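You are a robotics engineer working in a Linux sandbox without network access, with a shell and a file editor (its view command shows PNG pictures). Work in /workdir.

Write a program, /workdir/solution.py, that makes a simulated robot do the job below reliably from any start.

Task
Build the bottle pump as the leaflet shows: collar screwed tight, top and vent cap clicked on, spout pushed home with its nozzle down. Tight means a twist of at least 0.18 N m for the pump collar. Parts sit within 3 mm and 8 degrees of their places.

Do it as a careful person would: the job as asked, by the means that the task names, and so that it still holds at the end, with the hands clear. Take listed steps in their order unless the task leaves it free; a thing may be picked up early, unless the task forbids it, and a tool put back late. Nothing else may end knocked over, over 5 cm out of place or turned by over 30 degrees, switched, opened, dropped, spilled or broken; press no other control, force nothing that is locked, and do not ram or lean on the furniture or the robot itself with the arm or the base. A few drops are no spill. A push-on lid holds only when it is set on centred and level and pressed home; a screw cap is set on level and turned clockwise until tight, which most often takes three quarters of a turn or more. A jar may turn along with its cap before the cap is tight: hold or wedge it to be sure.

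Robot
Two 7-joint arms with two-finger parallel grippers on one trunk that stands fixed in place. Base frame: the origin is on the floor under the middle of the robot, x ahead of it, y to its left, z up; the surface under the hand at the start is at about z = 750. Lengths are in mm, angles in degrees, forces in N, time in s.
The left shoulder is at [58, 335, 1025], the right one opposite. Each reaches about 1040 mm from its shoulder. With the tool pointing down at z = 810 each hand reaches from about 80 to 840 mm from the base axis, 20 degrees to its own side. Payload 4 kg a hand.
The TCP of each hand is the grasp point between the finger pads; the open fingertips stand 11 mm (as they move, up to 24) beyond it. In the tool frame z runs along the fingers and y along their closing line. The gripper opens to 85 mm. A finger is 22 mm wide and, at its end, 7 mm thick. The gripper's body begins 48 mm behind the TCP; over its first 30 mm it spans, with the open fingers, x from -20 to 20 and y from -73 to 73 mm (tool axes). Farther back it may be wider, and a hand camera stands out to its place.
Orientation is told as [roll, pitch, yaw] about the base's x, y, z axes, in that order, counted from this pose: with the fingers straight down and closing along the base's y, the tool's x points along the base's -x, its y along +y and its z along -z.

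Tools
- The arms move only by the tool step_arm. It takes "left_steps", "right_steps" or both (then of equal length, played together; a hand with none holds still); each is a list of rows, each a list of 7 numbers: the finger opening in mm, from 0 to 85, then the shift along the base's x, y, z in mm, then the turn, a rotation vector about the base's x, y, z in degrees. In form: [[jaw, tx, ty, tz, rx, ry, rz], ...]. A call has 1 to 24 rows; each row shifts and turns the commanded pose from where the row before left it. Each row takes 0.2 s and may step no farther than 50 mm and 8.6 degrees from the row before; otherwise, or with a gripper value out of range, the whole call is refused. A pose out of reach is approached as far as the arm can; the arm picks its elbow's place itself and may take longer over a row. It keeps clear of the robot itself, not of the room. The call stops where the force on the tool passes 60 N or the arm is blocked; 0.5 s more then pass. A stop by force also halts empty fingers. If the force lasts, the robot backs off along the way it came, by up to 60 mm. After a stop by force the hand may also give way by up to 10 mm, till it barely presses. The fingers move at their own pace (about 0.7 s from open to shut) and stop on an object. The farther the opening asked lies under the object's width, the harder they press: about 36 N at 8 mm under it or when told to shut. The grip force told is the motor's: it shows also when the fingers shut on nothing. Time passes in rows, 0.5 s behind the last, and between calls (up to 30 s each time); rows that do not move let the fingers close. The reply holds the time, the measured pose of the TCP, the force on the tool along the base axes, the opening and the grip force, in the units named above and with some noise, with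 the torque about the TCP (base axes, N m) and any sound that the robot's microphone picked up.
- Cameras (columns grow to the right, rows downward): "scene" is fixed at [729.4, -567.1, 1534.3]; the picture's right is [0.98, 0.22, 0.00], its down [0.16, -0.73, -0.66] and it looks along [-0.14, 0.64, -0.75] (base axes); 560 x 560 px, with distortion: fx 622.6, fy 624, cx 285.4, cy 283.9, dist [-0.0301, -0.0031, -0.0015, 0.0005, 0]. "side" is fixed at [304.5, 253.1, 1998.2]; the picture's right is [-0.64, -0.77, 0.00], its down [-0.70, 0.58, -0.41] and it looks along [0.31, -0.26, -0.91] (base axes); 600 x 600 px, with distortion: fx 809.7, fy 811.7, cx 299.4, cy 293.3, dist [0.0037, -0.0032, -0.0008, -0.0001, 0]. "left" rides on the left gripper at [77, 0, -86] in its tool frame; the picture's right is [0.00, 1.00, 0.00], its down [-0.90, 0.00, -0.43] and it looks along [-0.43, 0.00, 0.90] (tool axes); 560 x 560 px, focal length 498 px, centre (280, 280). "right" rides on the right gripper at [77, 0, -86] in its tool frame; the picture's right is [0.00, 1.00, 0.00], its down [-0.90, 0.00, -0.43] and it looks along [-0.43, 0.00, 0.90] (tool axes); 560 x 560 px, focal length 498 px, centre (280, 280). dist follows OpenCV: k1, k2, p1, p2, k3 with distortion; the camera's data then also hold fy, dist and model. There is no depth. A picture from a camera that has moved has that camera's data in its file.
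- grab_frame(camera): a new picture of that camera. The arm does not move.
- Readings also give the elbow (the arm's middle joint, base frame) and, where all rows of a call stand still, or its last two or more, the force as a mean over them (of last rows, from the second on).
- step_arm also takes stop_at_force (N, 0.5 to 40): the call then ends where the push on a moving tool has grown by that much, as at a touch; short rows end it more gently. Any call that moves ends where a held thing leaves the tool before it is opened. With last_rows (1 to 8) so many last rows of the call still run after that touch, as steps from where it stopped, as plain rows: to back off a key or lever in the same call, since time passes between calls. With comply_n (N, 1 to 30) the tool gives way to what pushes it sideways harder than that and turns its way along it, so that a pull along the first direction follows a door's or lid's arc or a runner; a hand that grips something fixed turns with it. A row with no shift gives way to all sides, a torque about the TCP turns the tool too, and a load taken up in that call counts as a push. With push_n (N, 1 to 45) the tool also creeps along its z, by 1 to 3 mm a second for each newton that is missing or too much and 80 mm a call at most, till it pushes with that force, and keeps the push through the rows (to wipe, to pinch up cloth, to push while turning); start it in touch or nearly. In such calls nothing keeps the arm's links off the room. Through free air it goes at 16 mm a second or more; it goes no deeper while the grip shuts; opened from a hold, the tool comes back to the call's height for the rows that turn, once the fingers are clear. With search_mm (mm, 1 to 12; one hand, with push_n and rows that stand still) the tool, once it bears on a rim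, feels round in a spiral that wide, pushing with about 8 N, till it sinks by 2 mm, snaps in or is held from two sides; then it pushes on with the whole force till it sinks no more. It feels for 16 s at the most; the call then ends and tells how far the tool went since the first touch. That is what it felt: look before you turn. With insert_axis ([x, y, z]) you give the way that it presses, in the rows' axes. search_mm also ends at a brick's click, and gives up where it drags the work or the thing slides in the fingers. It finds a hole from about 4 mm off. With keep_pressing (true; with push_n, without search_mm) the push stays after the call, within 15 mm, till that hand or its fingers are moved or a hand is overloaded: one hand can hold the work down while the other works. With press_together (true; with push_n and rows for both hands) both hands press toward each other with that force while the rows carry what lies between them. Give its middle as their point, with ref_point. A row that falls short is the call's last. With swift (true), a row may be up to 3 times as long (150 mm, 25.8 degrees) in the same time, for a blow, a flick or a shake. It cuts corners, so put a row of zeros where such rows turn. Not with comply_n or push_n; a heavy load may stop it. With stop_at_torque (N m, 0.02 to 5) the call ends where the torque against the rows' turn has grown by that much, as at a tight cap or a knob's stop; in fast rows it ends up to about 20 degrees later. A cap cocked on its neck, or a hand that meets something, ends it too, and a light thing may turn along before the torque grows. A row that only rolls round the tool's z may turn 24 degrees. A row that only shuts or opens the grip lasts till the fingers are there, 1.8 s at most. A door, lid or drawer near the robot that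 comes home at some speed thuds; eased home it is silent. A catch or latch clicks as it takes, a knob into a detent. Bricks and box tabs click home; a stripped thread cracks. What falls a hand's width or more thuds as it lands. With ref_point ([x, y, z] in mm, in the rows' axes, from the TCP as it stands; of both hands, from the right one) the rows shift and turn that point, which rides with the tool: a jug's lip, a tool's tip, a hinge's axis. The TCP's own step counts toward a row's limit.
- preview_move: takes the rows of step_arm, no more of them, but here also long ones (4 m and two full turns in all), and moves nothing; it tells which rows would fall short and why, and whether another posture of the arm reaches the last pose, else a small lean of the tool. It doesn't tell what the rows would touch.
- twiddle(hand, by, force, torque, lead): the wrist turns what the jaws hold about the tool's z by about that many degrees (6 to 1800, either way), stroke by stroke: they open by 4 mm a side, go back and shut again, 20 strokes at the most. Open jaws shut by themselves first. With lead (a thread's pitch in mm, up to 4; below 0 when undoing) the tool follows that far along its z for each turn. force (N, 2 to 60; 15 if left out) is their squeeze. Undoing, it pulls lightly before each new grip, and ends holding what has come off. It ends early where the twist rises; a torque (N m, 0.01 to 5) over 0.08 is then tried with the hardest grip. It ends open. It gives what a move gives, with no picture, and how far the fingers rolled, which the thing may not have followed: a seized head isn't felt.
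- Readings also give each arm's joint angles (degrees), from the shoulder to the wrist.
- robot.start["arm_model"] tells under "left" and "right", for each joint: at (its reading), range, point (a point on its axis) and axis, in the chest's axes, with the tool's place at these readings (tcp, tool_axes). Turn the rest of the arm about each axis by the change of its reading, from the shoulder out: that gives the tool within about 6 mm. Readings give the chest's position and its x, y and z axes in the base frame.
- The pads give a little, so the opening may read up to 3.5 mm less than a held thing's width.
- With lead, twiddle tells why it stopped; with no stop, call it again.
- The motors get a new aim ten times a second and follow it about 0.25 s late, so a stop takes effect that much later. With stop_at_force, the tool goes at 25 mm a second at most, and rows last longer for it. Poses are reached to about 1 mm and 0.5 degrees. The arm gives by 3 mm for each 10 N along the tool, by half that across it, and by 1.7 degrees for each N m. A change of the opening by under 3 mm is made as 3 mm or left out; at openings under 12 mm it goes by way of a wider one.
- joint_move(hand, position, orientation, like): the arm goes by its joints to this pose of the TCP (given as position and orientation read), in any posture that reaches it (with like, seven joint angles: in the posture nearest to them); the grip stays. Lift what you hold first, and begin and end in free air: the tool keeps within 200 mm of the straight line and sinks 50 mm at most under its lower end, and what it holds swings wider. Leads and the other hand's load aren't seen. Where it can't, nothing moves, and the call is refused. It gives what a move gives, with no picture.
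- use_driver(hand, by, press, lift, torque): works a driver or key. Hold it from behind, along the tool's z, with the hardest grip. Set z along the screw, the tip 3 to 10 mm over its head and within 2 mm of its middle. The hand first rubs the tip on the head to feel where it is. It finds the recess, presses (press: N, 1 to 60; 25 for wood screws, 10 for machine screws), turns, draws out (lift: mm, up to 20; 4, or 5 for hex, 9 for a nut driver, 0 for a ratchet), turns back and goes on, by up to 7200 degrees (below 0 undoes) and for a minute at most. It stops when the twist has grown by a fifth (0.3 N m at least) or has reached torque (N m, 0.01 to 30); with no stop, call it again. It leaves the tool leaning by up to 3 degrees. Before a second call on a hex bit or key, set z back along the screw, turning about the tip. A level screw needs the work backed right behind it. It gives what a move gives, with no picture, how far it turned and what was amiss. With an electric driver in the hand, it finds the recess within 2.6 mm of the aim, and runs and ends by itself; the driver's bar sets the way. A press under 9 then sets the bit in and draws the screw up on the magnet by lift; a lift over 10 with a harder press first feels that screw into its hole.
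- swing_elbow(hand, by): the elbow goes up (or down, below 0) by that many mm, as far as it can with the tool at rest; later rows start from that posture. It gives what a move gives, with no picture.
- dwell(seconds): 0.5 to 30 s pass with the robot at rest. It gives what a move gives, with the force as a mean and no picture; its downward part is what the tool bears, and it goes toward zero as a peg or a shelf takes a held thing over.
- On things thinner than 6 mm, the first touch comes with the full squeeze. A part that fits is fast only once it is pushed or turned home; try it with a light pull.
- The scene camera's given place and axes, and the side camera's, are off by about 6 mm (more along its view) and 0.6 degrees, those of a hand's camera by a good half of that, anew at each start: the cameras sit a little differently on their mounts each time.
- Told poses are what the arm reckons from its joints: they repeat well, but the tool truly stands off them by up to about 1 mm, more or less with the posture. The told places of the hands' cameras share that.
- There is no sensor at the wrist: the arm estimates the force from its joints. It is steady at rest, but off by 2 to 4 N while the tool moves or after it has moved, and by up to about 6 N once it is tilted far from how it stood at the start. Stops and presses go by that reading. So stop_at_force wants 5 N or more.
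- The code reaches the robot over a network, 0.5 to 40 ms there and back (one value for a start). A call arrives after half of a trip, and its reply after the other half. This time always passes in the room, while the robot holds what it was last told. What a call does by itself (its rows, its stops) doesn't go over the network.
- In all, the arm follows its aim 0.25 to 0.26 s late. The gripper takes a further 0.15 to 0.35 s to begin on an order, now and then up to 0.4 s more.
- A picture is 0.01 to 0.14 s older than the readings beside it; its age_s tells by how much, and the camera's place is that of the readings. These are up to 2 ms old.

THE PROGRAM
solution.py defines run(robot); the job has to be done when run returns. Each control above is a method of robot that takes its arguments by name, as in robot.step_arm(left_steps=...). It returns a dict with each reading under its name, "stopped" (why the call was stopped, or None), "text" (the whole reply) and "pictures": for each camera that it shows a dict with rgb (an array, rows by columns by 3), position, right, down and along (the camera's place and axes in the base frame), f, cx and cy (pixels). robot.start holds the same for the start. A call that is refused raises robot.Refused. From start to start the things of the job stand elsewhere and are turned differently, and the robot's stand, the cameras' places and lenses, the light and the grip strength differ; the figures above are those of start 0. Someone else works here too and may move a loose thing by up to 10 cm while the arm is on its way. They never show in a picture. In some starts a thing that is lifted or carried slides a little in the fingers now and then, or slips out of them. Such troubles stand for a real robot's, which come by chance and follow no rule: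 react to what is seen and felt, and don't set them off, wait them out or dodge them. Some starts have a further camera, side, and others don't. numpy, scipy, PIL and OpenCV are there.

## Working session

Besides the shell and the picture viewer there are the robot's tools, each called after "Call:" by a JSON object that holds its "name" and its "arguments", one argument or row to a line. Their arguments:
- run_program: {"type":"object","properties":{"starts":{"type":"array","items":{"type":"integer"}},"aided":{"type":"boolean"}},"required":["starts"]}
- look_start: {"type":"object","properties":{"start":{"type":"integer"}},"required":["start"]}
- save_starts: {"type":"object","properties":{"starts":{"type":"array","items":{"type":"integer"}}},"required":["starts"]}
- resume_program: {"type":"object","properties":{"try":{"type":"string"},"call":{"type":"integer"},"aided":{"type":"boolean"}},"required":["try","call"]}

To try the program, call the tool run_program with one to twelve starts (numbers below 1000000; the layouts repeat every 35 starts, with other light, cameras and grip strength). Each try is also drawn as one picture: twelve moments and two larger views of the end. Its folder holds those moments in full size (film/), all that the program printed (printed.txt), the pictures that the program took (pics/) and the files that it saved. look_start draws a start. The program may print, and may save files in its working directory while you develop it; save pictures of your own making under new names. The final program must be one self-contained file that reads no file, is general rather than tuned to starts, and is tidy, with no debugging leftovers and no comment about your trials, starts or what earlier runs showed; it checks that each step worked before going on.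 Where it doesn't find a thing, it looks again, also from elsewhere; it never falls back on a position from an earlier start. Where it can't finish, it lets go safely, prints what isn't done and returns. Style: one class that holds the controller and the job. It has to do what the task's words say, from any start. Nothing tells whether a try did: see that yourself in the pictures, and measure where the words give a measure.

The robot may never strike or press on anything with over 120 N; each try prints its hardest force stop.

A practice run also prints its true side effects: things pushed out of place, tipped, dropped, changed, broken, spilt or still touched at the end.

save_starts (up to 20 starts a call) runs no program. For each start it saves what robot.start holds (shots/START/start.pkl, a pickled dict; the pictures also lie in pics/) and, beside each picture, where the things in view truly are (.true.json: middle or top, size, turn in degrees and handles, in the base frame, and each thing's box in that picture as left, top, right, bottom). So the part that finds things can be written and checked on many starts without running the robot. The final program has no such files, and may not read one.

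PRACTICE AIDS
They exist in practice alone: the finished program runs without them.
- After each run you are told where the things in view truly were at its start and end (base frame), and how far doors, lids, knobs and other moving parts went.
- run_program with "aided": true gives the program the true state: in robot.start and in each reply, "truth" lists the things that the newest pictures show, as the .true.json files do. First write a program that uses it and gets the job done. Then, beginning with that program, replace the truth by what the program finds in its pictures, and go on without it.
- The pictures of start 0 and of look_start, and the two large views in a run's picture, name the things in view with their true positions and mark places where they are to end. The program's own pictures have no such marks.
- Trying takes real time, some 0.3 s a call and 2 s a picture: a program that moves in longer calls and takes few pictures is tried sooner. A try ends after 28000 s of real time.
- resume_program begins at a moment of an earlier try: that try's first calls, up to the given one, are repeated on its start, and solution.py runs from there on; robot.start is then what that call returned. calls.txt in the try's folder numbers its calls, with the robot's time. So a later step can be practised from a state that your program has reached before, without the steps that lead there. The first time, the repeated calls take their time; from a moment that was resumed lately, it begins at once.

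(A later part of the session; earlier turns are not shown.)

Call:
{"name": "run_program", "arguments": {
  "starts": [14,11,19,13,15,16],
  "aided": true
}}

```text
start 14: the program ran to its end; ended at 2156 s after 1514 calls; force stops 1, the hardest at 77 N; side effects: none; picture: runs/038_start14/film.png
truly, at the start (base frame, mm): pump body middle [562.0, 203.0, 801.0], turned 29.0 degrees; pump valve middle [601.0, 315.0, 771.0], turned 1.0 degrees; pump spring middle [651.0, 299.0, 775.0], turned 149.0 degrees; spring cap middle [760.0, 244.0, 761.0], turned -44.0 degrees; pump bellows middle [672.0, 52.0, 784.0], turned 77.0 degrees; pump spout middle [774.0, 123.0, 759.0], turned -106.0 degrees; vent cap middle [578.0, 369.0, 764.0], turned 134.0 degrees; pump collar middle [682.0, -32.0, 764.0], turned -91.0 degrees; pump top middle [553.0, 89.0, 767.0], turned -88.0 degrees; pump kit tray middle [626.0, 174.0, 773.0], turned -91.0 degrees
truly, at the end (base frame, mm): pump body middle [461.0, -23.0, 796.0], turned 88.0 degrees; pump valve middle [462.0, -22.0, 844.0], turned -53.0 degrees; pump spring middle [462.0, -22.0, 848.0], turned 3.0 degrees; spring cap middle [462.0, -22.0, 870.0], turned -59.0 degrees; pump bellows middle [462.0, -22.0, 863.0], turned 132.0 degrees; pump spout middle [774.0, 123.0, 759.0], turned -106.0 degrees; vent cap middle [460.0, -66.0, 817.0], turned -113.0 degrees; pump collar middle [369.0, 229.0, 779.0], turned -165.0 degrees; pump top middle [553.0, 89.0, 767.0], turned -88.0 degrees; pump kit tray middle [626.0, 174.0, 773.0], turned -91.0 degrees
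[437 p58 621s] TROUBLE the right hand did not get to [355. 120. 839.] (out of reach)
[440 p58 624s] TROUBLE the right hand did not get to [355. 120. 839.] (stopped in row 5 (right hand): the force on the tool passed its limit at 77 N (
[443 p58 626s] TROUBLE the right hand did not get to [355. 120. 839.] (out of reach)
[452 p58 653s] TROUBLE the right hand did not get to [355. 120. 839.] (out of reach)
[455 p58 655s] TROUBLE the right hand did not get to [355. 120. 839.] (out of reach)
[458 p58 657s] TROUBLE the right hand did not get to [355. 120. 839.] (out of reach)
[509 p64 724s] TROUBLE the pump is not where it stood
[859 p125 1254s] TROUBLE the collar does not stay where it is seen
[1000 p159 1441s] TROUBLE the collar does not stay where it is seen
[1181 p201 1667s] TROUBLE the collar does not stay where it is seen
[1314 p232 1876s] TROUBLE the collar does not stay where it is seen
[1491 p272 2146s] TROUBLE the right arm has no way to where it is needed
[1498 p272 2146s] TROUBLE the right arm has no way to where it is needed
[1507 p272 2155s] TROUBLE the right arm has no way to where it is needed
[1514 p272 2155s] TROUBLE the right arm has no way to where it is needed
Stopped because the right arm has no way to where it is needed. Not done: put the collar on; screw the collar tight; click the top on; push the spout home, nozzle down.
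calls 1514 pics 272 real 1909 cpu 773

start 11: the program ran to its end; ended at 1034 s after 721 calls; force stops 0; side effects: none; picture: runs/038_start11/film.png
truly, at the start (base frame, mm): pump body middle [559.0, -41.0, 801.0], turned 104.0 degrees; pump valve middle [605.0, 207.0, 771.0], turned 87.0 degrees; pump spring middle [631.0, 54.0, 775.0], turned -90.0 degrees; spring cap middle [789.0, 5.0, 758.0], turned 161.0 degrees; pump bellows middle [712.0, 19.0, 784.0], turned -180.0 degrees; pump spout middle [708.0, 120.0, 781.0], turned -90.0 degrees; vent cap middle [538.0, -131.0, 764.0], turned 164.0 degrees; pump collar middle [703.0, -192.0, 764.0], turned 67.0 degrees; pump top middle [575.0, -205.0, 767.0], turned -13.0 degrees; pump kit tray middle [638.0, -40.0, 773.0], turned -90.0 degrees
truly, at the end (base frame, mm): pump body middle [432.0, -3.0, 796.0], turned 85.0 degrees; pump valve middle [432.0, -2.0, 844.0], turned 124.0 degrees; pump spring middle [433.0, -2.0, 848.0], turned -152.0 degrees; spring cap middle [432.0, -2.0, 870.0], turned -67.0 degrees; pump bellows middle [373.0, 230.0, 773.0], turned -6.0 degrees; pump spout middle [708.0, 120.0, 781.0], turned -90.0 degrees; vent cap middle [428.0, -45.0, 817.0], turned -88.0 degrees; pump collar middle [703.0, -192.0, 764.0], turned 67.0 degrees; pump top middle [575.0, -205.0, 767.0], turned -13.0 degrees
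[472 p67 616s] TROUBLE the spring cap does not stay where it is seen
[581 p83 748s] TROUBLE there is no way to take hold of the bellows
[605 p88 792s] TROUBLE there is no way to take hold of the bellows
[629 p93 844s] TROUBLE there is no way to take hold of the bellows
[653 p98 894s] TROUBLE there is no way to take hold of the bellows
[663 p100 913s] TROUBLE there is no way to take hold of the bellows
[673 p102 928s] TROUBLE there is no way to take hold of the bellows
[695 p107 959s] TROUBLE there is no way to take hold of the bellows
[719 p112 1012s] TROUBLE there is no way to take hold of the bellows
Stopped because there is no way to take hold of the bellows. Not done: put the bellows on; put the collar on; screw the collar tight; click the top on; push the spout home, nozzle down.
calls 721 pics 112 real 974 cpu 303

start 19: the program ran to its end; ended at 2061 s after 1464 calls; force stops 0; side effects: pump body is still touched; pump collar is still touched; picture: runs/038_start19/film.png
truly, at the start (base frame, mm): pump body middle [555.0, 127.0, 801.0], turned 13.0 degrees; pump valve middle [521.0, 432.0, 766.0], turned -143.0 degrees; pump spring middle [682.0, -33.0, 775.0], turned -90.0 degrees; spring cap middle [639.0, 205.0, 763.0], turned 131.0 degrees; pump bellows middle [577.0, 37.0, 784.0], turned -8.0 degrees; pump spout middle [715.0, 359.0, 761.0], turned -65.0 degrees; vent cap middle [623.0, 391.0, 764.0], turned -118.0 degrees; pump collar middle [681.0, 138.0, 764.0], turned 178.0 degrees; pump top middle [531.0, -44.0, 767.0], turned -92.0 degrees; pump kit tray middle [597.0, 154.0, 773.0], turned -92.0 degrees
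truly, at the end (base frame, mm): pump body middle [152.0, 21.0, 766.0], turned 89.0 degrees; pump valve middle [97.0, 23.0, 764.0], turned 86.0 degrees; pump spring middle [94.0, 23.0, 766.0], turned 72.0 degrees; spring cap middle [71.0, 23.0, 765.0], turned 76.0 degrees; pump bellows middle [80.0, 23.0, 767.0], turned -101.0 degrees; pump spout middle [715.0, 359.0, 761.0], turned -65.0 degrees; vent cap middle [131.0, -20.0, 756.0], turned -90.0 degrees; pump collar middle [101.0, 23.0, 769.0], turned 89.0 degrees; pump top middle [531.0, -44.0, 767.0], turned -92.0 degrees; pump kit tray middle [597.0, 154.0, 773.0], turned -92.0 degrees
[1088 p94 1400s] TROUBLE the fingers missed the collar
[1096 p95 1409s] TROUBLE the pump is not where it stood
[1154 p109 1497s] TROUBLE the body is nowhere to be seen
[1218 p123 1609s] TROUBLE the body is nowhere to be seen
[1278 p137 1712s] TROUBLE the body is nowhere to be seen
[1338 p151 1821s] TROUBLE the body is nowhere to be seen
[1400 p165 1937s] TROUBLE the body is nowhere to be seen
[1460 p179 2044s] TROUBLE the body is nowhere to be seen
Stopped because the body is nowhere to be seen. Not done: screw the collar tight; click the top on; push the spout home, nozzle down.
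calls 1464 pics 179 real 2175 cpu 563

start 13: the program ran to its end; ended at 2093 s after 1571 calls; force stops 0; side effects: none; picture: runs/038_start13/film.png
truly, at the start (base frame, mm): pump body middle [584.0, -33.0, 801.0], turned -173.0 degrees; pump valve middle [543.0, 142.0, 771.0], turned -2.0 degrees; pump spring middle [782.0, -13.0, 770.0], turned 79.0 degrees; spring cap middle [633.0, 165.0, 763.0], turned -90.0 degrees; pump bellows middle [694.0, -39.0, 784.0], turned 101.0 degrees; pump spout middle [694.0, 103.0, 764.0], turned 175.0 degrees; vent cap middle [504.0, 186.0, 759.0], turned -118.0 degrees; pump collar middle [653.0, -245.0, 764.0], turned 134.0 degrees; pump top middle [573.0, -141.0, 767.0], turned -44.0 degrees; pump kit tray middle [638.0, -40.0, 773.0], turned -90.0 degrees
truly, at the end (base frame, mm): pump body middle [432.0, -2.0, 796.0], turned 83.0 degrees; pump valve middle [432.0, -1.0, 844.0], turned -177.0 degrees; pump spring middle [432.0, -1.0, 848.0], turned -135.0 degrees; spring cap middle [436.0, -3.0, 876.0], turned 60.0 degrees; pump bellows middle [371.0, 226.0, 772.0], turned 15.0 degrees; pump spout middle [694.0, 103.0, 764.0], turned 175.0 degrees; vent cap middle [426.0, -44.0, 817.0], turned 49.0 degrees; pump collar middle [653.0, -245.0, 764.0], turned 135.0 degrees; pump top middle [573.0, -141.0, 767.0], turned -44.0 degrees
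[493 p59 695s] TROUBLE the spring cap has left the fingers
[592 p71 840s] TROUBLE the fingers missed the bellows
[705 p97 980s] TROUBLE the bellows is nowhere to be seen
[847 p129 1169s] TROUBLE the bellows is nowhere to be seen
[994 p161 1363s] TROUBLE the bellows is nowhere to be seen
[1136 p193 1549s] TROUBLE the bellows is nowhere to be seen
[1278 p225 1728s] TROUBLE the bellows is nowhere to be seen
[1423 p257 1912s] TROUBLE the bellows is nowhere to be seen
[1565 p289 2086s] TROUBLE the bellows is nowhere to be seen
Stopped because the bellows is nowhere to be seen. Not done: put the bellows on; put the collar on; screw the collar tight; click the top on; push the spout home, nozzle down.
calls 1568 pics 289 real 1568 cpu 493

start 15: the program ran to its end; ended at 1888 s after 1334 calls; force stops 5, the hardest at 95 N; side effects: none; picture: runs/038_start15/film.png
truly, at the start (base frame, mm): pump body middle [567.0, 152.0, 801.0], turned -93.0 degrees; pump valve middle [624.0, 419.0, 771.0], turned 156.0 degrees; pump spring middle [655.0, 303.0, 775.0], turned -157.0 degrees; spring cap middle [640.0, 365.0, 763.0], turned 175.0 degrees; pump bellows middle [657.0, 77.0, 784.0], turned 124.0 degrees; pump spout middle [809.0, 302.0, 759.0], turned -113.0 degrees; vent cap middle [566.0, 341.0, 764.0], turned 83.0 degrees; pump collar middle [706.0, 188.0, 764.0], turned -26.0 degrees; pump top middle [595.0, -34.0, 767.0], turned -60.0 degrees; pump kit tray middle [640.0, 190.0, 773.0], turned -90.0 degrees
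truly, at the end (base frame, mm): pump body middle [402.0, -41.0, 796.0], turned 83.0 degrees; pump valve middle [402.0, -40.0, 844.0], turned -39.0 degrees; pump spring middle [401.0, -41.0, 848.0], turned -73.0 degrees; spring cap middle [401.0, -41.0, 870.0], turned 102.0 degrees; pump bellows middle [402.0, -40.0, 863.0], turned 125.0 degrees; pump spout middle [809.0, 302.0, 759.0], turned -113.0 degrees; vent cap middle [397.0, -83.0, 817.0], turned -156.0 degrees; pump collar middle [402.0, -40.0, 840.0], turned -148.0 degrees; pump top middle [429.0, 278.0, 776.0], turned 15.0 degrees; pump kit tray middle [640.0, 190.0, 773.0], turned -90.0 degrees
[422 p52 533s] TROUBLE the valve does not go down onto its seat
[516 p60 623s] TROUBLE the valve does not go down onto its seat
[844 p96 1068s] TROUBLE the fingers missed the bellows
[1199 p128 1705s] TROUBLE the right hand did not get to [426.  98. 862.] (stopped in row 24 (right hand): the force on the tool passed its limit at 72
[1202 p128 1707s] TROUBLE the right hand did not get to [426.  98. 862.] (stopped in row 5 (right hand): the force on the tool passed its limit at 70 
[1205 p128 1709s] TROUBLE the right hand did not get to [426.  98. 862.] (out of reach)
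[1212 p128 1729s] TROUBLE the right hand did not get to [426.  98. 862.] (out of reach)
[1215 p128 1730s] TROUBLE the right hand did not get to [426.  98. 862.] (stopped in row 1 (right hand): the force on the tool passed its limit at 95 
[1218 p128 1732s] TROUBLE the right hand did not get to [426.  98. 862.] (stopped in row 5 (right hand): the force on the tool passed its limit at 73 
[1274 p138 1809s] TROUBLE the top does not stay where it is seen
[1332 p148 1882s] TROUBLE the top does not stay where it is seen
Stopped because the top does not stay where it is seen. Not done: click the top on; push the spout home, nozzle down.
calls 1334 pics 148 real 1651 cpu 442

start 16: the program ran to its end; ended at 1567 s after 1165 calls; force stops 0; side effects: none; picture: runs/038_start16/film.png
truly, at the start (base frame, mm): pump body middle [607.0, -98.0, 801.0], turned -101.0 degrees; pump valve middle [599.0, 53.0, 771.0], turned 46.0 degrees; pump spring middle [788.0, -68.0, 770.0], turned 123.0 degrees; spring cap middle [667.0, 5.0, 763.0], turned -176.0 degrees; pump bellows middle [708.0, -123.0, 784.0], turned -173.0 degrees; pump spout middle [690.0, 91.0, 781.0], turned -87.0 degrees; vent cap middle [528.0, -90.0, 764.0], turned 104.0 degrees; pump collar middle [689.0, -207.0, 764.0], turned -148.0 degrees; pump top middle [584.0, -208.0, 767.0], turned -178.0 degrees; pump kit tray middle [627.0, -72.0, 773.0], turned -87.0 degrees
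truly, at the end (base frame, mm): pump body middle [410.0, -2.0, 796.0], turned 85.0 degrees; pump valve middle [410.0, 0.0, 844.0], turned 45.0 degrees; pump spring middle [411.0, -1.0, 848.0], turned -58.0 degrees; spring cap middle [411.0, -1.0, 870.0], turned 33.0 degrees; pump bellows middle [369.0, 229.0, 772.0], turned -159.0 degrees; pump spout middle [690.0, 91.0, 781.0], turned -87.0 degrees; vent cap middle [406.0, -44.0, 817.0], turned 73.0 degrees; pump collar middle [689.0, -207.0, 764.0], turned -148.0 degrees; pump top middle [584.0, -208.0, 767.0], turned -178.0 degrees
[653 p81 911s] TROUBLE the spring cap has left the fingers
[738 p91 1027s] TROUBLE the fingers missed the bellows
[797 p105 1094s] TROUBLE the bellows is nowhere to be seen
[857 p119 1169s] TROUBLE the bellows is nowhere to be seen
[919 p133 1250s] TROUBLE the bellows is nowhere to be seen
[979 p147 1327s] TROUBLE the bellows is nowhere to be seen
[1039 p161 1404s] TROUBLE the bellows is nowhere to be seen
[1101 p175 1483s] TROUBLE the bellows is nowhere to be seen
[1161 p189 1557s] TROUBLE the bellows is nowhere to be seen
Stopped because the bellows is nowhere to be seen. Not done: put the bellows on; put the collar on; screw the collar tight; click the top on; push the spout home, nozzle down.
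calls 1165 pics 189 real 1247 cpu 373
```

```bash
cd /workdir && ./lg 038 19 'STEP put the collar on' | head -75 | grep -v -e ' flat ' -e ' both ' | cut -c1-130
```

```text
[605 p81 797s] STEP put the collar on
[605 p81 797s] SABOTAGE collar 1
[606 p81 797s] choose left cost 0.9 gap 4.3 yaw 165 tilt 1
[610 p82 804s] inspect collar 0.42 err [-1.1 0.5 0.3] tilt 1/0
[614 p83 806s] inspect collar 0.28 err [-1.2 0.6 0.4] tilt 0/0
[615 p83 806s] choose left cost 3.9 gap 4.2 yaw 152 tilt 64
[620 p83 846s] grip collar 57.60 21.50 short 0.4
[622 p83 847s] choose left cost 30.3 gap 14.0 yaw 105 tilt 26
[626 p83 860s] laid collar 1.10 ([740.0, 818.0], -165.0)
[628 p83 862s] SABOTAGE over
[636 p85 869s] search collar 0.49 err [-1.7 0.4 0.5] tilt 90/90
[637 p85 869s] choose left cost 3.3 gap 5.5 yaw 105 tilt 32
[641 p86 875s] inspect collar 0.43 err [-1.2 0.9 0.1] tilt 90/90
[645 p87 880s] inspect collar 0.13 err [-0.4 -3.2 2. ] tilt 88/90
[646 p87 880s] choose left cost 3.3 gap 5.5 yaw 106 tilt 32
[651 p87 891s] grip collar 57.60 21.30 short -0.5
[654 p88 892s] load collar 0.58 [-0.4 0.9 0.6] err [-0.5 0.9 -0.2] tilt 89/90
[655 p88 892s] choose left cost 4.4 gap 1.4 yaw 149 tilt 57
[659 p88 906s] laid collar -1.60 ([750.0, 768.0], 167.0)
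[662 p88 909s] choose left cost 1.1 gap 4.2 yaw 150 tilt 1
[666 p89 913s] inspect collar 0.38 err [-0.2 0.7 0.2] tilt 0/0
[670 p90 917s] inspect collar 0.32 err [0. 1. 0.7] tilt 0/0
[671 p90 917s] choose left cost 1.2 gap 4.0 yaw 120 tilt 0
[675 p90 927s] grip collar 57.90 21.40 short 0.2
[677 p90 928s] choose left cost 0.0 gap 4.6 yaw 136 tilt 0
[682 p91 935s] load collar 0.57 [-0.1 0.3 0.1] err [-0.7 1.2 0.1] tilt 0/0
[682 p91 935s] pump body 0.68 err [-1.2 0.8 0.2] tilt 0/0
[689 p91 946s] down collar gap -0.4 [-0.9 0.7 1.4] ([840.0, 858.0], -177.0)
[695 p92 950s] pump body 0.65 err [-1.1 0.8 0.2] tilt 0/0
[695 p92 950s] seat collar 0.66 0.35 [0.1 0.3 -0.8] 0 err [-1. 1.2 -0.6] tilt 0/0
[695 p92 950s] STEP screw the collar tight
[700 p93 958s] pump body 0.70 err [-1. 0.6 0.2] tilt 0/0
[704 p93 968s] steady 17.90 [-53.5, 110.4, -76.1, 133.5, 107.6, 24.6, 6.8]
[706 p94 969s] pump body 0.68 err [-0.2 0.7 0.2] tilt 0/0
[716 p94 983s] stroke 38 False [-0.15 0.22] h 90.0 ([839.0, 858.0], 145.0)
[718 p94 985s] stroke 39 False [-0.16 0.17] h 90.0 ([839.0, 858.0], 144.0)
[720 p94 987s] stroke 39 False [-0.09 0.07] h 90.0 ([839.0, 858.0], 144.0)
[722 p94 990s] stroke 39 False [-0.08 0.04] h 90.0 ([839.0, 859.0], 144.0)
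[724 p94 992s] stroke 40 False [-0.17 0.07] h 90.0 ([839.0, 858.0], 143.0)
[726 p94 994s] stroke 40 False [-0.1 -0.03] h 90.0 ([839.0, 859.0], 143.0)
[728 p94 996s] stroke 40 False [-0.16 -0.03] h 90.0 ([839.0, 859.0], 142.0)
[730 p94 998s] stroke 41 False [-0.19 0.19] h 90.0 ([839.0, 859.0], 142.0)
[732 p94 1001s] stroke 41 False [-0.12 0.17] h 90.0 ([839.0, 860.0], 142.0)
[734 p94 1003s] stroke 41 False [-0.03 0.09] h 90.0 ([839.0, 860.0], 141.0)
[736 p94 1005s] stroke 42 False [-0.05 0.16] h 90.0 ([839.0, 861.0], 141.0)
[738 p94 1007s] stroke 42 False [-0.18 0.22] h 90.0 ([839.0, 861.0], 141.0)
[740 p94 1010s] stroke 42 False [-0.17 0.16] h 90.0 ([839.0, 861.0], 140.0)
[742 p94 1012s] stroke 43 False [-0.1 0.14] h 90.0 ([839.0, 862.0], 140.0)
[744 p94 1014s] stroke 43 False [-0.12 0.15] h 90.0 ([839.0, 862.0], 140.0)
[746 p94 1016s] stroke 44 False [-0.09 0.18] h 90.0 ([839.0, 863.0], 139.0)
[748 p94 1018s] stroke 44 False [-0.1 0.16] h 90.0 ([839.0, 863.0], 139.0)
[750 p94 1021s] stroke 44 False [-0.02 0.2 ] h 90.0 ([838.0, 864.0], 139.0)
[752 p94 1023s] stroke 45 False [-0.04 0.19] h 90.0 ([838.0, 864.0], 138.0)
[754 p94 1025s] stroke 45 False [-0. 0.21] h 90.0 ([838.0, 865.0], 138.0)
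[756 p94 1027s] stroke 46 False [-0.09 0.25] h 90.0 ([838.0, 865.0], 138.0)
[758 p94 1030s] stroke 46 False [-0.07 0.26] h 90.0 ([838.0, 866.0], 137.0)
[760 p94 1032s] stroke 46 False [-0.07 0.28] h 90.0 ([838.0, 866.0], 137.0)
[762 p94 1034s] stroke 47 False [-0.05 0.37] h 90.0 ([838.0, 867.0], 136.0)
[764 p94 1036s] stroke 47 False [-0.09 0.4 ] h 90.0 ([837.0, 867.0], 136.0)
[766 p94 1038s] stroke 48 False [0.03 0.33] h 90.0 ([837.0, 868.0], 136.0)
[768 p94 1041s] stroke 48 False [-0.06 0.38] h 90.0 ([837.0, 868.0], 135.0)
[770 p94 1043s] stroke 48 False [-0.07 0.39] h 90.0 ([837.0, 868.0], 135.0)
[772 p94 1045s] stroke 49 False [0.15 0.4 ] h 90.0 ([837.0, 869.0], 134.0)
[774 p94 1047s] stroke 49 False [0.14 0.42] h 90.0 ([837.0, 869.0], 135.0)
[776 p94 1050s] stroke 50 False [0.01 0.33] h 90.0 ([837.0, 869.0], 134.0)
[778 p94 1052s] stroke 50 False [-0.05 0.34] h 90.0 ([836.0, 870.0], 134.0)
[780 p94 1054s] stroke 50 False [-0.12 0.35] h 90.0 ([836.0, 870.0], 133.0)
[782 p94 1056s] stroke 51 False [-0.1 0.54] h 90.0 ([836.0, 870.0], 133.0)
[783 p94 1058s] MOVED pump body [-8. 5. 0.] to [332. 15. 803.] tilt 14 yaw 115.00 134.00
[783 p94 1058s] stop stopped in row 2 (right hand): the held thing left the tool; the commanded pose is now the measured one
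```

```bash
cd /workdir && ./lg 038 14 'STEP put the spring cap' 'STEP put the bell' | grep -v -e ' flat ' -e ' both ' | cut -c1-130; ./lg 038 14 'STEP put the collar on' | grep -v -e ' flat ' -e ' both ' | head -50 | cut -c1-130
```

```text
[395 p54 533s] STEP put the spring cap on
[395 p54 533s] SABOTAGE spring cap 1
[398 p54 533s] choose left cost 5.6 gap 3.9 yaw 122 tilt 15
[404 p55 550s] inspect spring cap 0.42 err [1.2 -2.3 1.3] tilt 18/19
[408 p56 552s] inspect spring cap 0.45 err [1.4 -2.2 1.6] tilt 18/19
[409 p56 552s] choose left cost 5.0 gap 3.2 yaw 179 tilt 26
[416 p56 586s] grip spring cap 30.40 33.00 short -0.3
[418 p56 587s] choose left cost 32.9 gap 2.9 yaw 105 tilt 45
[422 p56 602s] laid spring cap -0.20 ([744.0, 787.0], -164.0)
[424 p56 604s] SABOTAGE over
[432 p58 610s] search spring cap 0.46 err [0.3 -0.8 -0.9] tilt 90/90
[435 p58 616s] choose right cost 4.1 gap 5.5 yaw -74 tilt 64
[437 p58 621s] TROUBLE the right hand did not get to [355. 120. 839.] (out of reach)
[438 p58 621s] choose right cost 4.1 gap 5.5 yaw -74 tilt 64
[440 p58 624s] MOVED pump body [14. -11. 0.] to [424. -12. 796.] tilt 0 yaw 85.00 89.00
[440 p58 624s] stop stopped in row 5 (right hand): the force on the tool passed its limit at 77 N (the readings are from after the
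[440 p58 624s] TROUBLE the right hand did not get to [355. 120. 839.] (stopped in row 5 (right hand): the force on the tool passed
[441 p58 624s] choose right cost 4.1 gap 5.5 yaw -74 tilt 64
[443 p58 626s] TROUBLE the right hand did not get to [355. 120. 839.] (out of reach)
[450 p58 647s] choose right cost 4.1 gap 5.5 yaw -74 tilt 64
[452 p58 653s] TROUBLE the right hand did not get to [355. 120. 839.] (out of reach)
[453 p58 653s] choose right cost 4.1 gap 5.5 yaw -74 tilt 64
[455 p58 655s] TROUBLE the right hand did not get to [355. 120. 839.] (out of reach)
[456 p58 655s] choose right cost 4.1 gap 5.5 yaw -74 tilt 64
[458 p58 657s] MOVED pump body [22. -8. 0.] to [449. -29. 796.] tilt 0 yaw 90.00 86.00
[458 p58 657s] TROUBLE the right hand did not get to [355. 120. 839.] (out of reach)
[462 p58 663s] choose right cost 4.1 gap 5.5 yaw -74 tilt 64
[466 p59 670s] inspect spring cap 0.43 err [-0.5 -0.6 1. ] tilt 90/90
[470 p60 674s] inspect spring cap 0.45 err [-0.3 0.7 -0.2] tilt 90/90
[471 p60 674s] choose right cost 4.1 gap 5.5 yaw -74 tilt 64
[475 p60 682s] MOVED pump body [12. 7. 0.] to [461. -22. 796.] tilt 0 yaw 86.00 87.00
[476 p60 684s] grip spring cap 30.00 33.00 short 0.3
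[479 p61 686s] load spring cap 0.79 [-0.3 0. -0.1] err [0. -0. -0.5] tilt 90/90
[481 p61 686s] choose right cost 6.0 gap 0.6 yaw -30 tilt 26
[485 p61 694s] laid spring cap 0.10 ([750.0, 766.0], -42.0)
[490 p61 703s] choose left cost 1.2 gap 4.0 yaw 165 tilt 0
[494 p62 706s] inspect spring cap 0.61 err [0.7 -0.9 1.2] tilt 1/0
[498 p63 709s] inspect spring cap 0.52 err [0.3 -1.1 0. ] tilt 0/0
[499 p63 709s] choose left cost 1.2 gap 4.0 yaw 165 tilt 0
[503 p63 716s] grip spring cap 30.40 33.70 short 0.8
[505 p63 717s] choose left cost 2.6 gap 0.9 yaw 130 tilt 0
[509 p64 724s] load spring cap 0.91 [0.7 0.7 -0.2] err [0.1 -1.2 0.4] tilt 0/1
[509 p64 724s] pump body 0.05 err [-51.9 18.7 0.2] tilt 0/0
[509 p64 724s] TROUBLE the pump is not where it stood
[517 p66 732s] search body 0.27 err [0.5 -1.6 -0. ] tilt 0/0
[518 p66 732s] choose left cost 0.8 gap 4.3 yaw -180 tilt 1
[522 p66 750s] laid spring cap -0.10 ([750.0, 766.0], -27.0)
[525 p66 752s] choose left cost 1.3 gap 3.9 yaw 165 tilt 0
[529 p67 755s] inspect spring cap 0.54 err [0.9 -2.6 1.2] tilt 1/0
[533 p68 758s] inspect spring cap 0.51 err [0.5 -2. -0. ] tilt 0/0
[534 p68 758s] choose left cost 1.2 gap 4.0 yaw 165 tilt 0
[542 p68 768s] grip spring cap 29.60 32.70 short -0.2
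[544 p68 768s] choose left cost 2.6 gap 0.8 yaw 132 tilt 0
[549 p69 777s] load spring cap 0.89 [0.7 0.7 -0.2] err [-0.1 -1.3 0.9] tilt 0/0
[549 p69 777s] pump body 0.79 err [0.2 -1.4 0.2] tilt 0/0
[556 p69 784s] down spring cap gap 0.6 [0. 0.1 1.5] ([862.0, 878.0], -59.0)
[562 p70 789s] pump body 0.74 err [0.5 -1.5 0.2] tilt 0/0
[562 p70 789s] seat spring cap 0.82 0.54 [1. -0.2 0.4] 0 err [0.2 -2.1 0.6] tilt 0/0
[562 p70 789s] STEP put the bellows on
[651 p81 916s] STEP put the collar on
[651 p81 916s] SABOTAGE collar 1
[654 p81 923s] choose right cost 1.7 gap 4.1 yaw -180 tilt 1
[658 p82 928s] inspect collar 0.33 err [0.4 1.3 0.1] tilt 1/0
[662 p83 930s] inspect collar 0.23 err [0.6 1. 0. ] tilt 0/0
[665 p83 965s] choose left cost 4.0 gap 5.1 yaw 133 tilt 46
[670 p83 975s] grip collar 58.00 32.90 short -0.4
[672 p83 976s] choose left cost 30.3 gap 13.0 yaw 105 tilt 44
[676 p83 988s] laid collar 1.20 ([738.0, 820.0], -165.0)
[678 p83 990s] SABOTAGE over
[686 p85 996s] search collar 0.53 err [0.1 -2. -0.3] tilt 90/90
[687 p85 996s] choose left cost 3.3 gap 5.5 yaw 105 tilt 44
[691 p86 1002s] inspect collar 0.17 err [-1.1 -12.1 3.1] tilt 89/90
[695 p87 1006s] inspect collar 0.11 err [-1.1 -2.3 0.4] tilt 81/90
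[703 p89 1016s] search collar 0.51 err [0.2 -2.1 -0.1] tilt 90/90
[704 p89 1016s] choose left cost 3.3 gap 5.5 yaw 105 tilt 44
[708 p90 1023s] inspect collar 0.42 err [-0.3 -1. -0.5] tilt 90/90
[712 p91 1028s] inspect collar 0.11 err [-1.1 -1.6 0.3] tilt 81/90
[720 p93 1038s] search collar 0.08 err [67.5 -217.9 3.9] tilt 76/90
[732 p96 1052s] search collar 0.16 err [136.2 -242.4 -1.3] tilt 113/90
[733 p96 1052s] choose left cost 104.0 gap 4.3 yaw 171 tilt 13
[737 p97 1077s] inspect collar 0.08 err [124.1 -245.8 10. ] tilt 96/90
[745 p99 1086s] search collar 0.06 err [-9. 34.6 -19.8] tilt 174/90
[757 p102 1099s] search collar 0.10 err [110.4 -224.8 1.5] tilt 77/90
[769 p105 1114s] search collar 0.03 err [1.7 -6.9 -8.1] tilt 169/90
[783 p108 1133s] search collar 0.16 err [132.6 -269.2 -4.7] tilt 115/90
[786 p108 1167s] choose left cost 105.3 gap 2.4 yaw -180 tilt 13
[790 p109 1171s] inspect collar 0.08 err [123.4 -246.7 9. ] tilt 96/90
[798 p111 1181s] search collar 0.08 err [-5.6 8.4 -18.5] tilt 175/90
[810 p114 1194s] search collar 0.11 err [110.6 -225.5 -0.3] tilt 77/90
[822 p117 1209s] search collar 0.06 err [187.1 -112. 6.4] tilt 67/90
[836 p120 1227s] search collar 0.10 err [110.5 -288.9 -2.9] tilt 91/90
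[848 p123 1240s] search collar 0.27 err [-0.3 0.1 -0.6] tilt 90/90
[851 p123 1246s] choose left cost 3.3 gap 5.5 yaw 105 tilt 44
[855 p124 1250s] inspect collar 0.13 err [1.7 -10.5 4.3] tilt 95/90
[859 p125 1254s] inspect collar 0.10 err [-1. -2.1 0.9] tilt 81/90
[859 p125 1254s] TROUBLE the collar does not stay where it is seen
[867 p127 1265s] search collar 0.52 err [0.4 -1.5 -1. ] tilt 90/90
[868 p127 1265s] choose left cost 3.3 gap 5.5 yaw 105 tilt 44
[872 p128 1272s] inspect collar 0.41 err [0.1 -0.8 -0.1] tilt 90/90
[876 p129 1276s] inspect collar 0.10 err [-0.8 -3.5 1.2] tilt 83/90
[884 p131 1285s] search collar 0.51 err [0. -1.5 -0.1] tilt 90/90
[885 p131 1285s] choose left cost 3.3 gap 5.5 yaw 105 tilt 44
[889 p132 1292s] inspect collar 0.16 err [-0.8 -14.8 3.4] tilt 83/90
[893 p133 1296s] inspect collar 0.11 err [-1. -2. 0.9] tilt 82/90
[901 p135 1306s] search collar 0.08 err [67.4 -217.5 4.2] tilt 75/90
[913 p138 1318s] search collar 0.19 err [136.9 -256.4 0.6] tilt 71/90
[914 p138 1318s] choose left cost 100.9 gap 5.5 yaw -175 tilt 26
[918 p139 1353s] inspect collar 0.06 err [135. -241.5 10.8] tilt 88/90
[926 p141 1362s] search collar 0.07 err [-3.4 9.9 -21.7] tilt 173/90
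```

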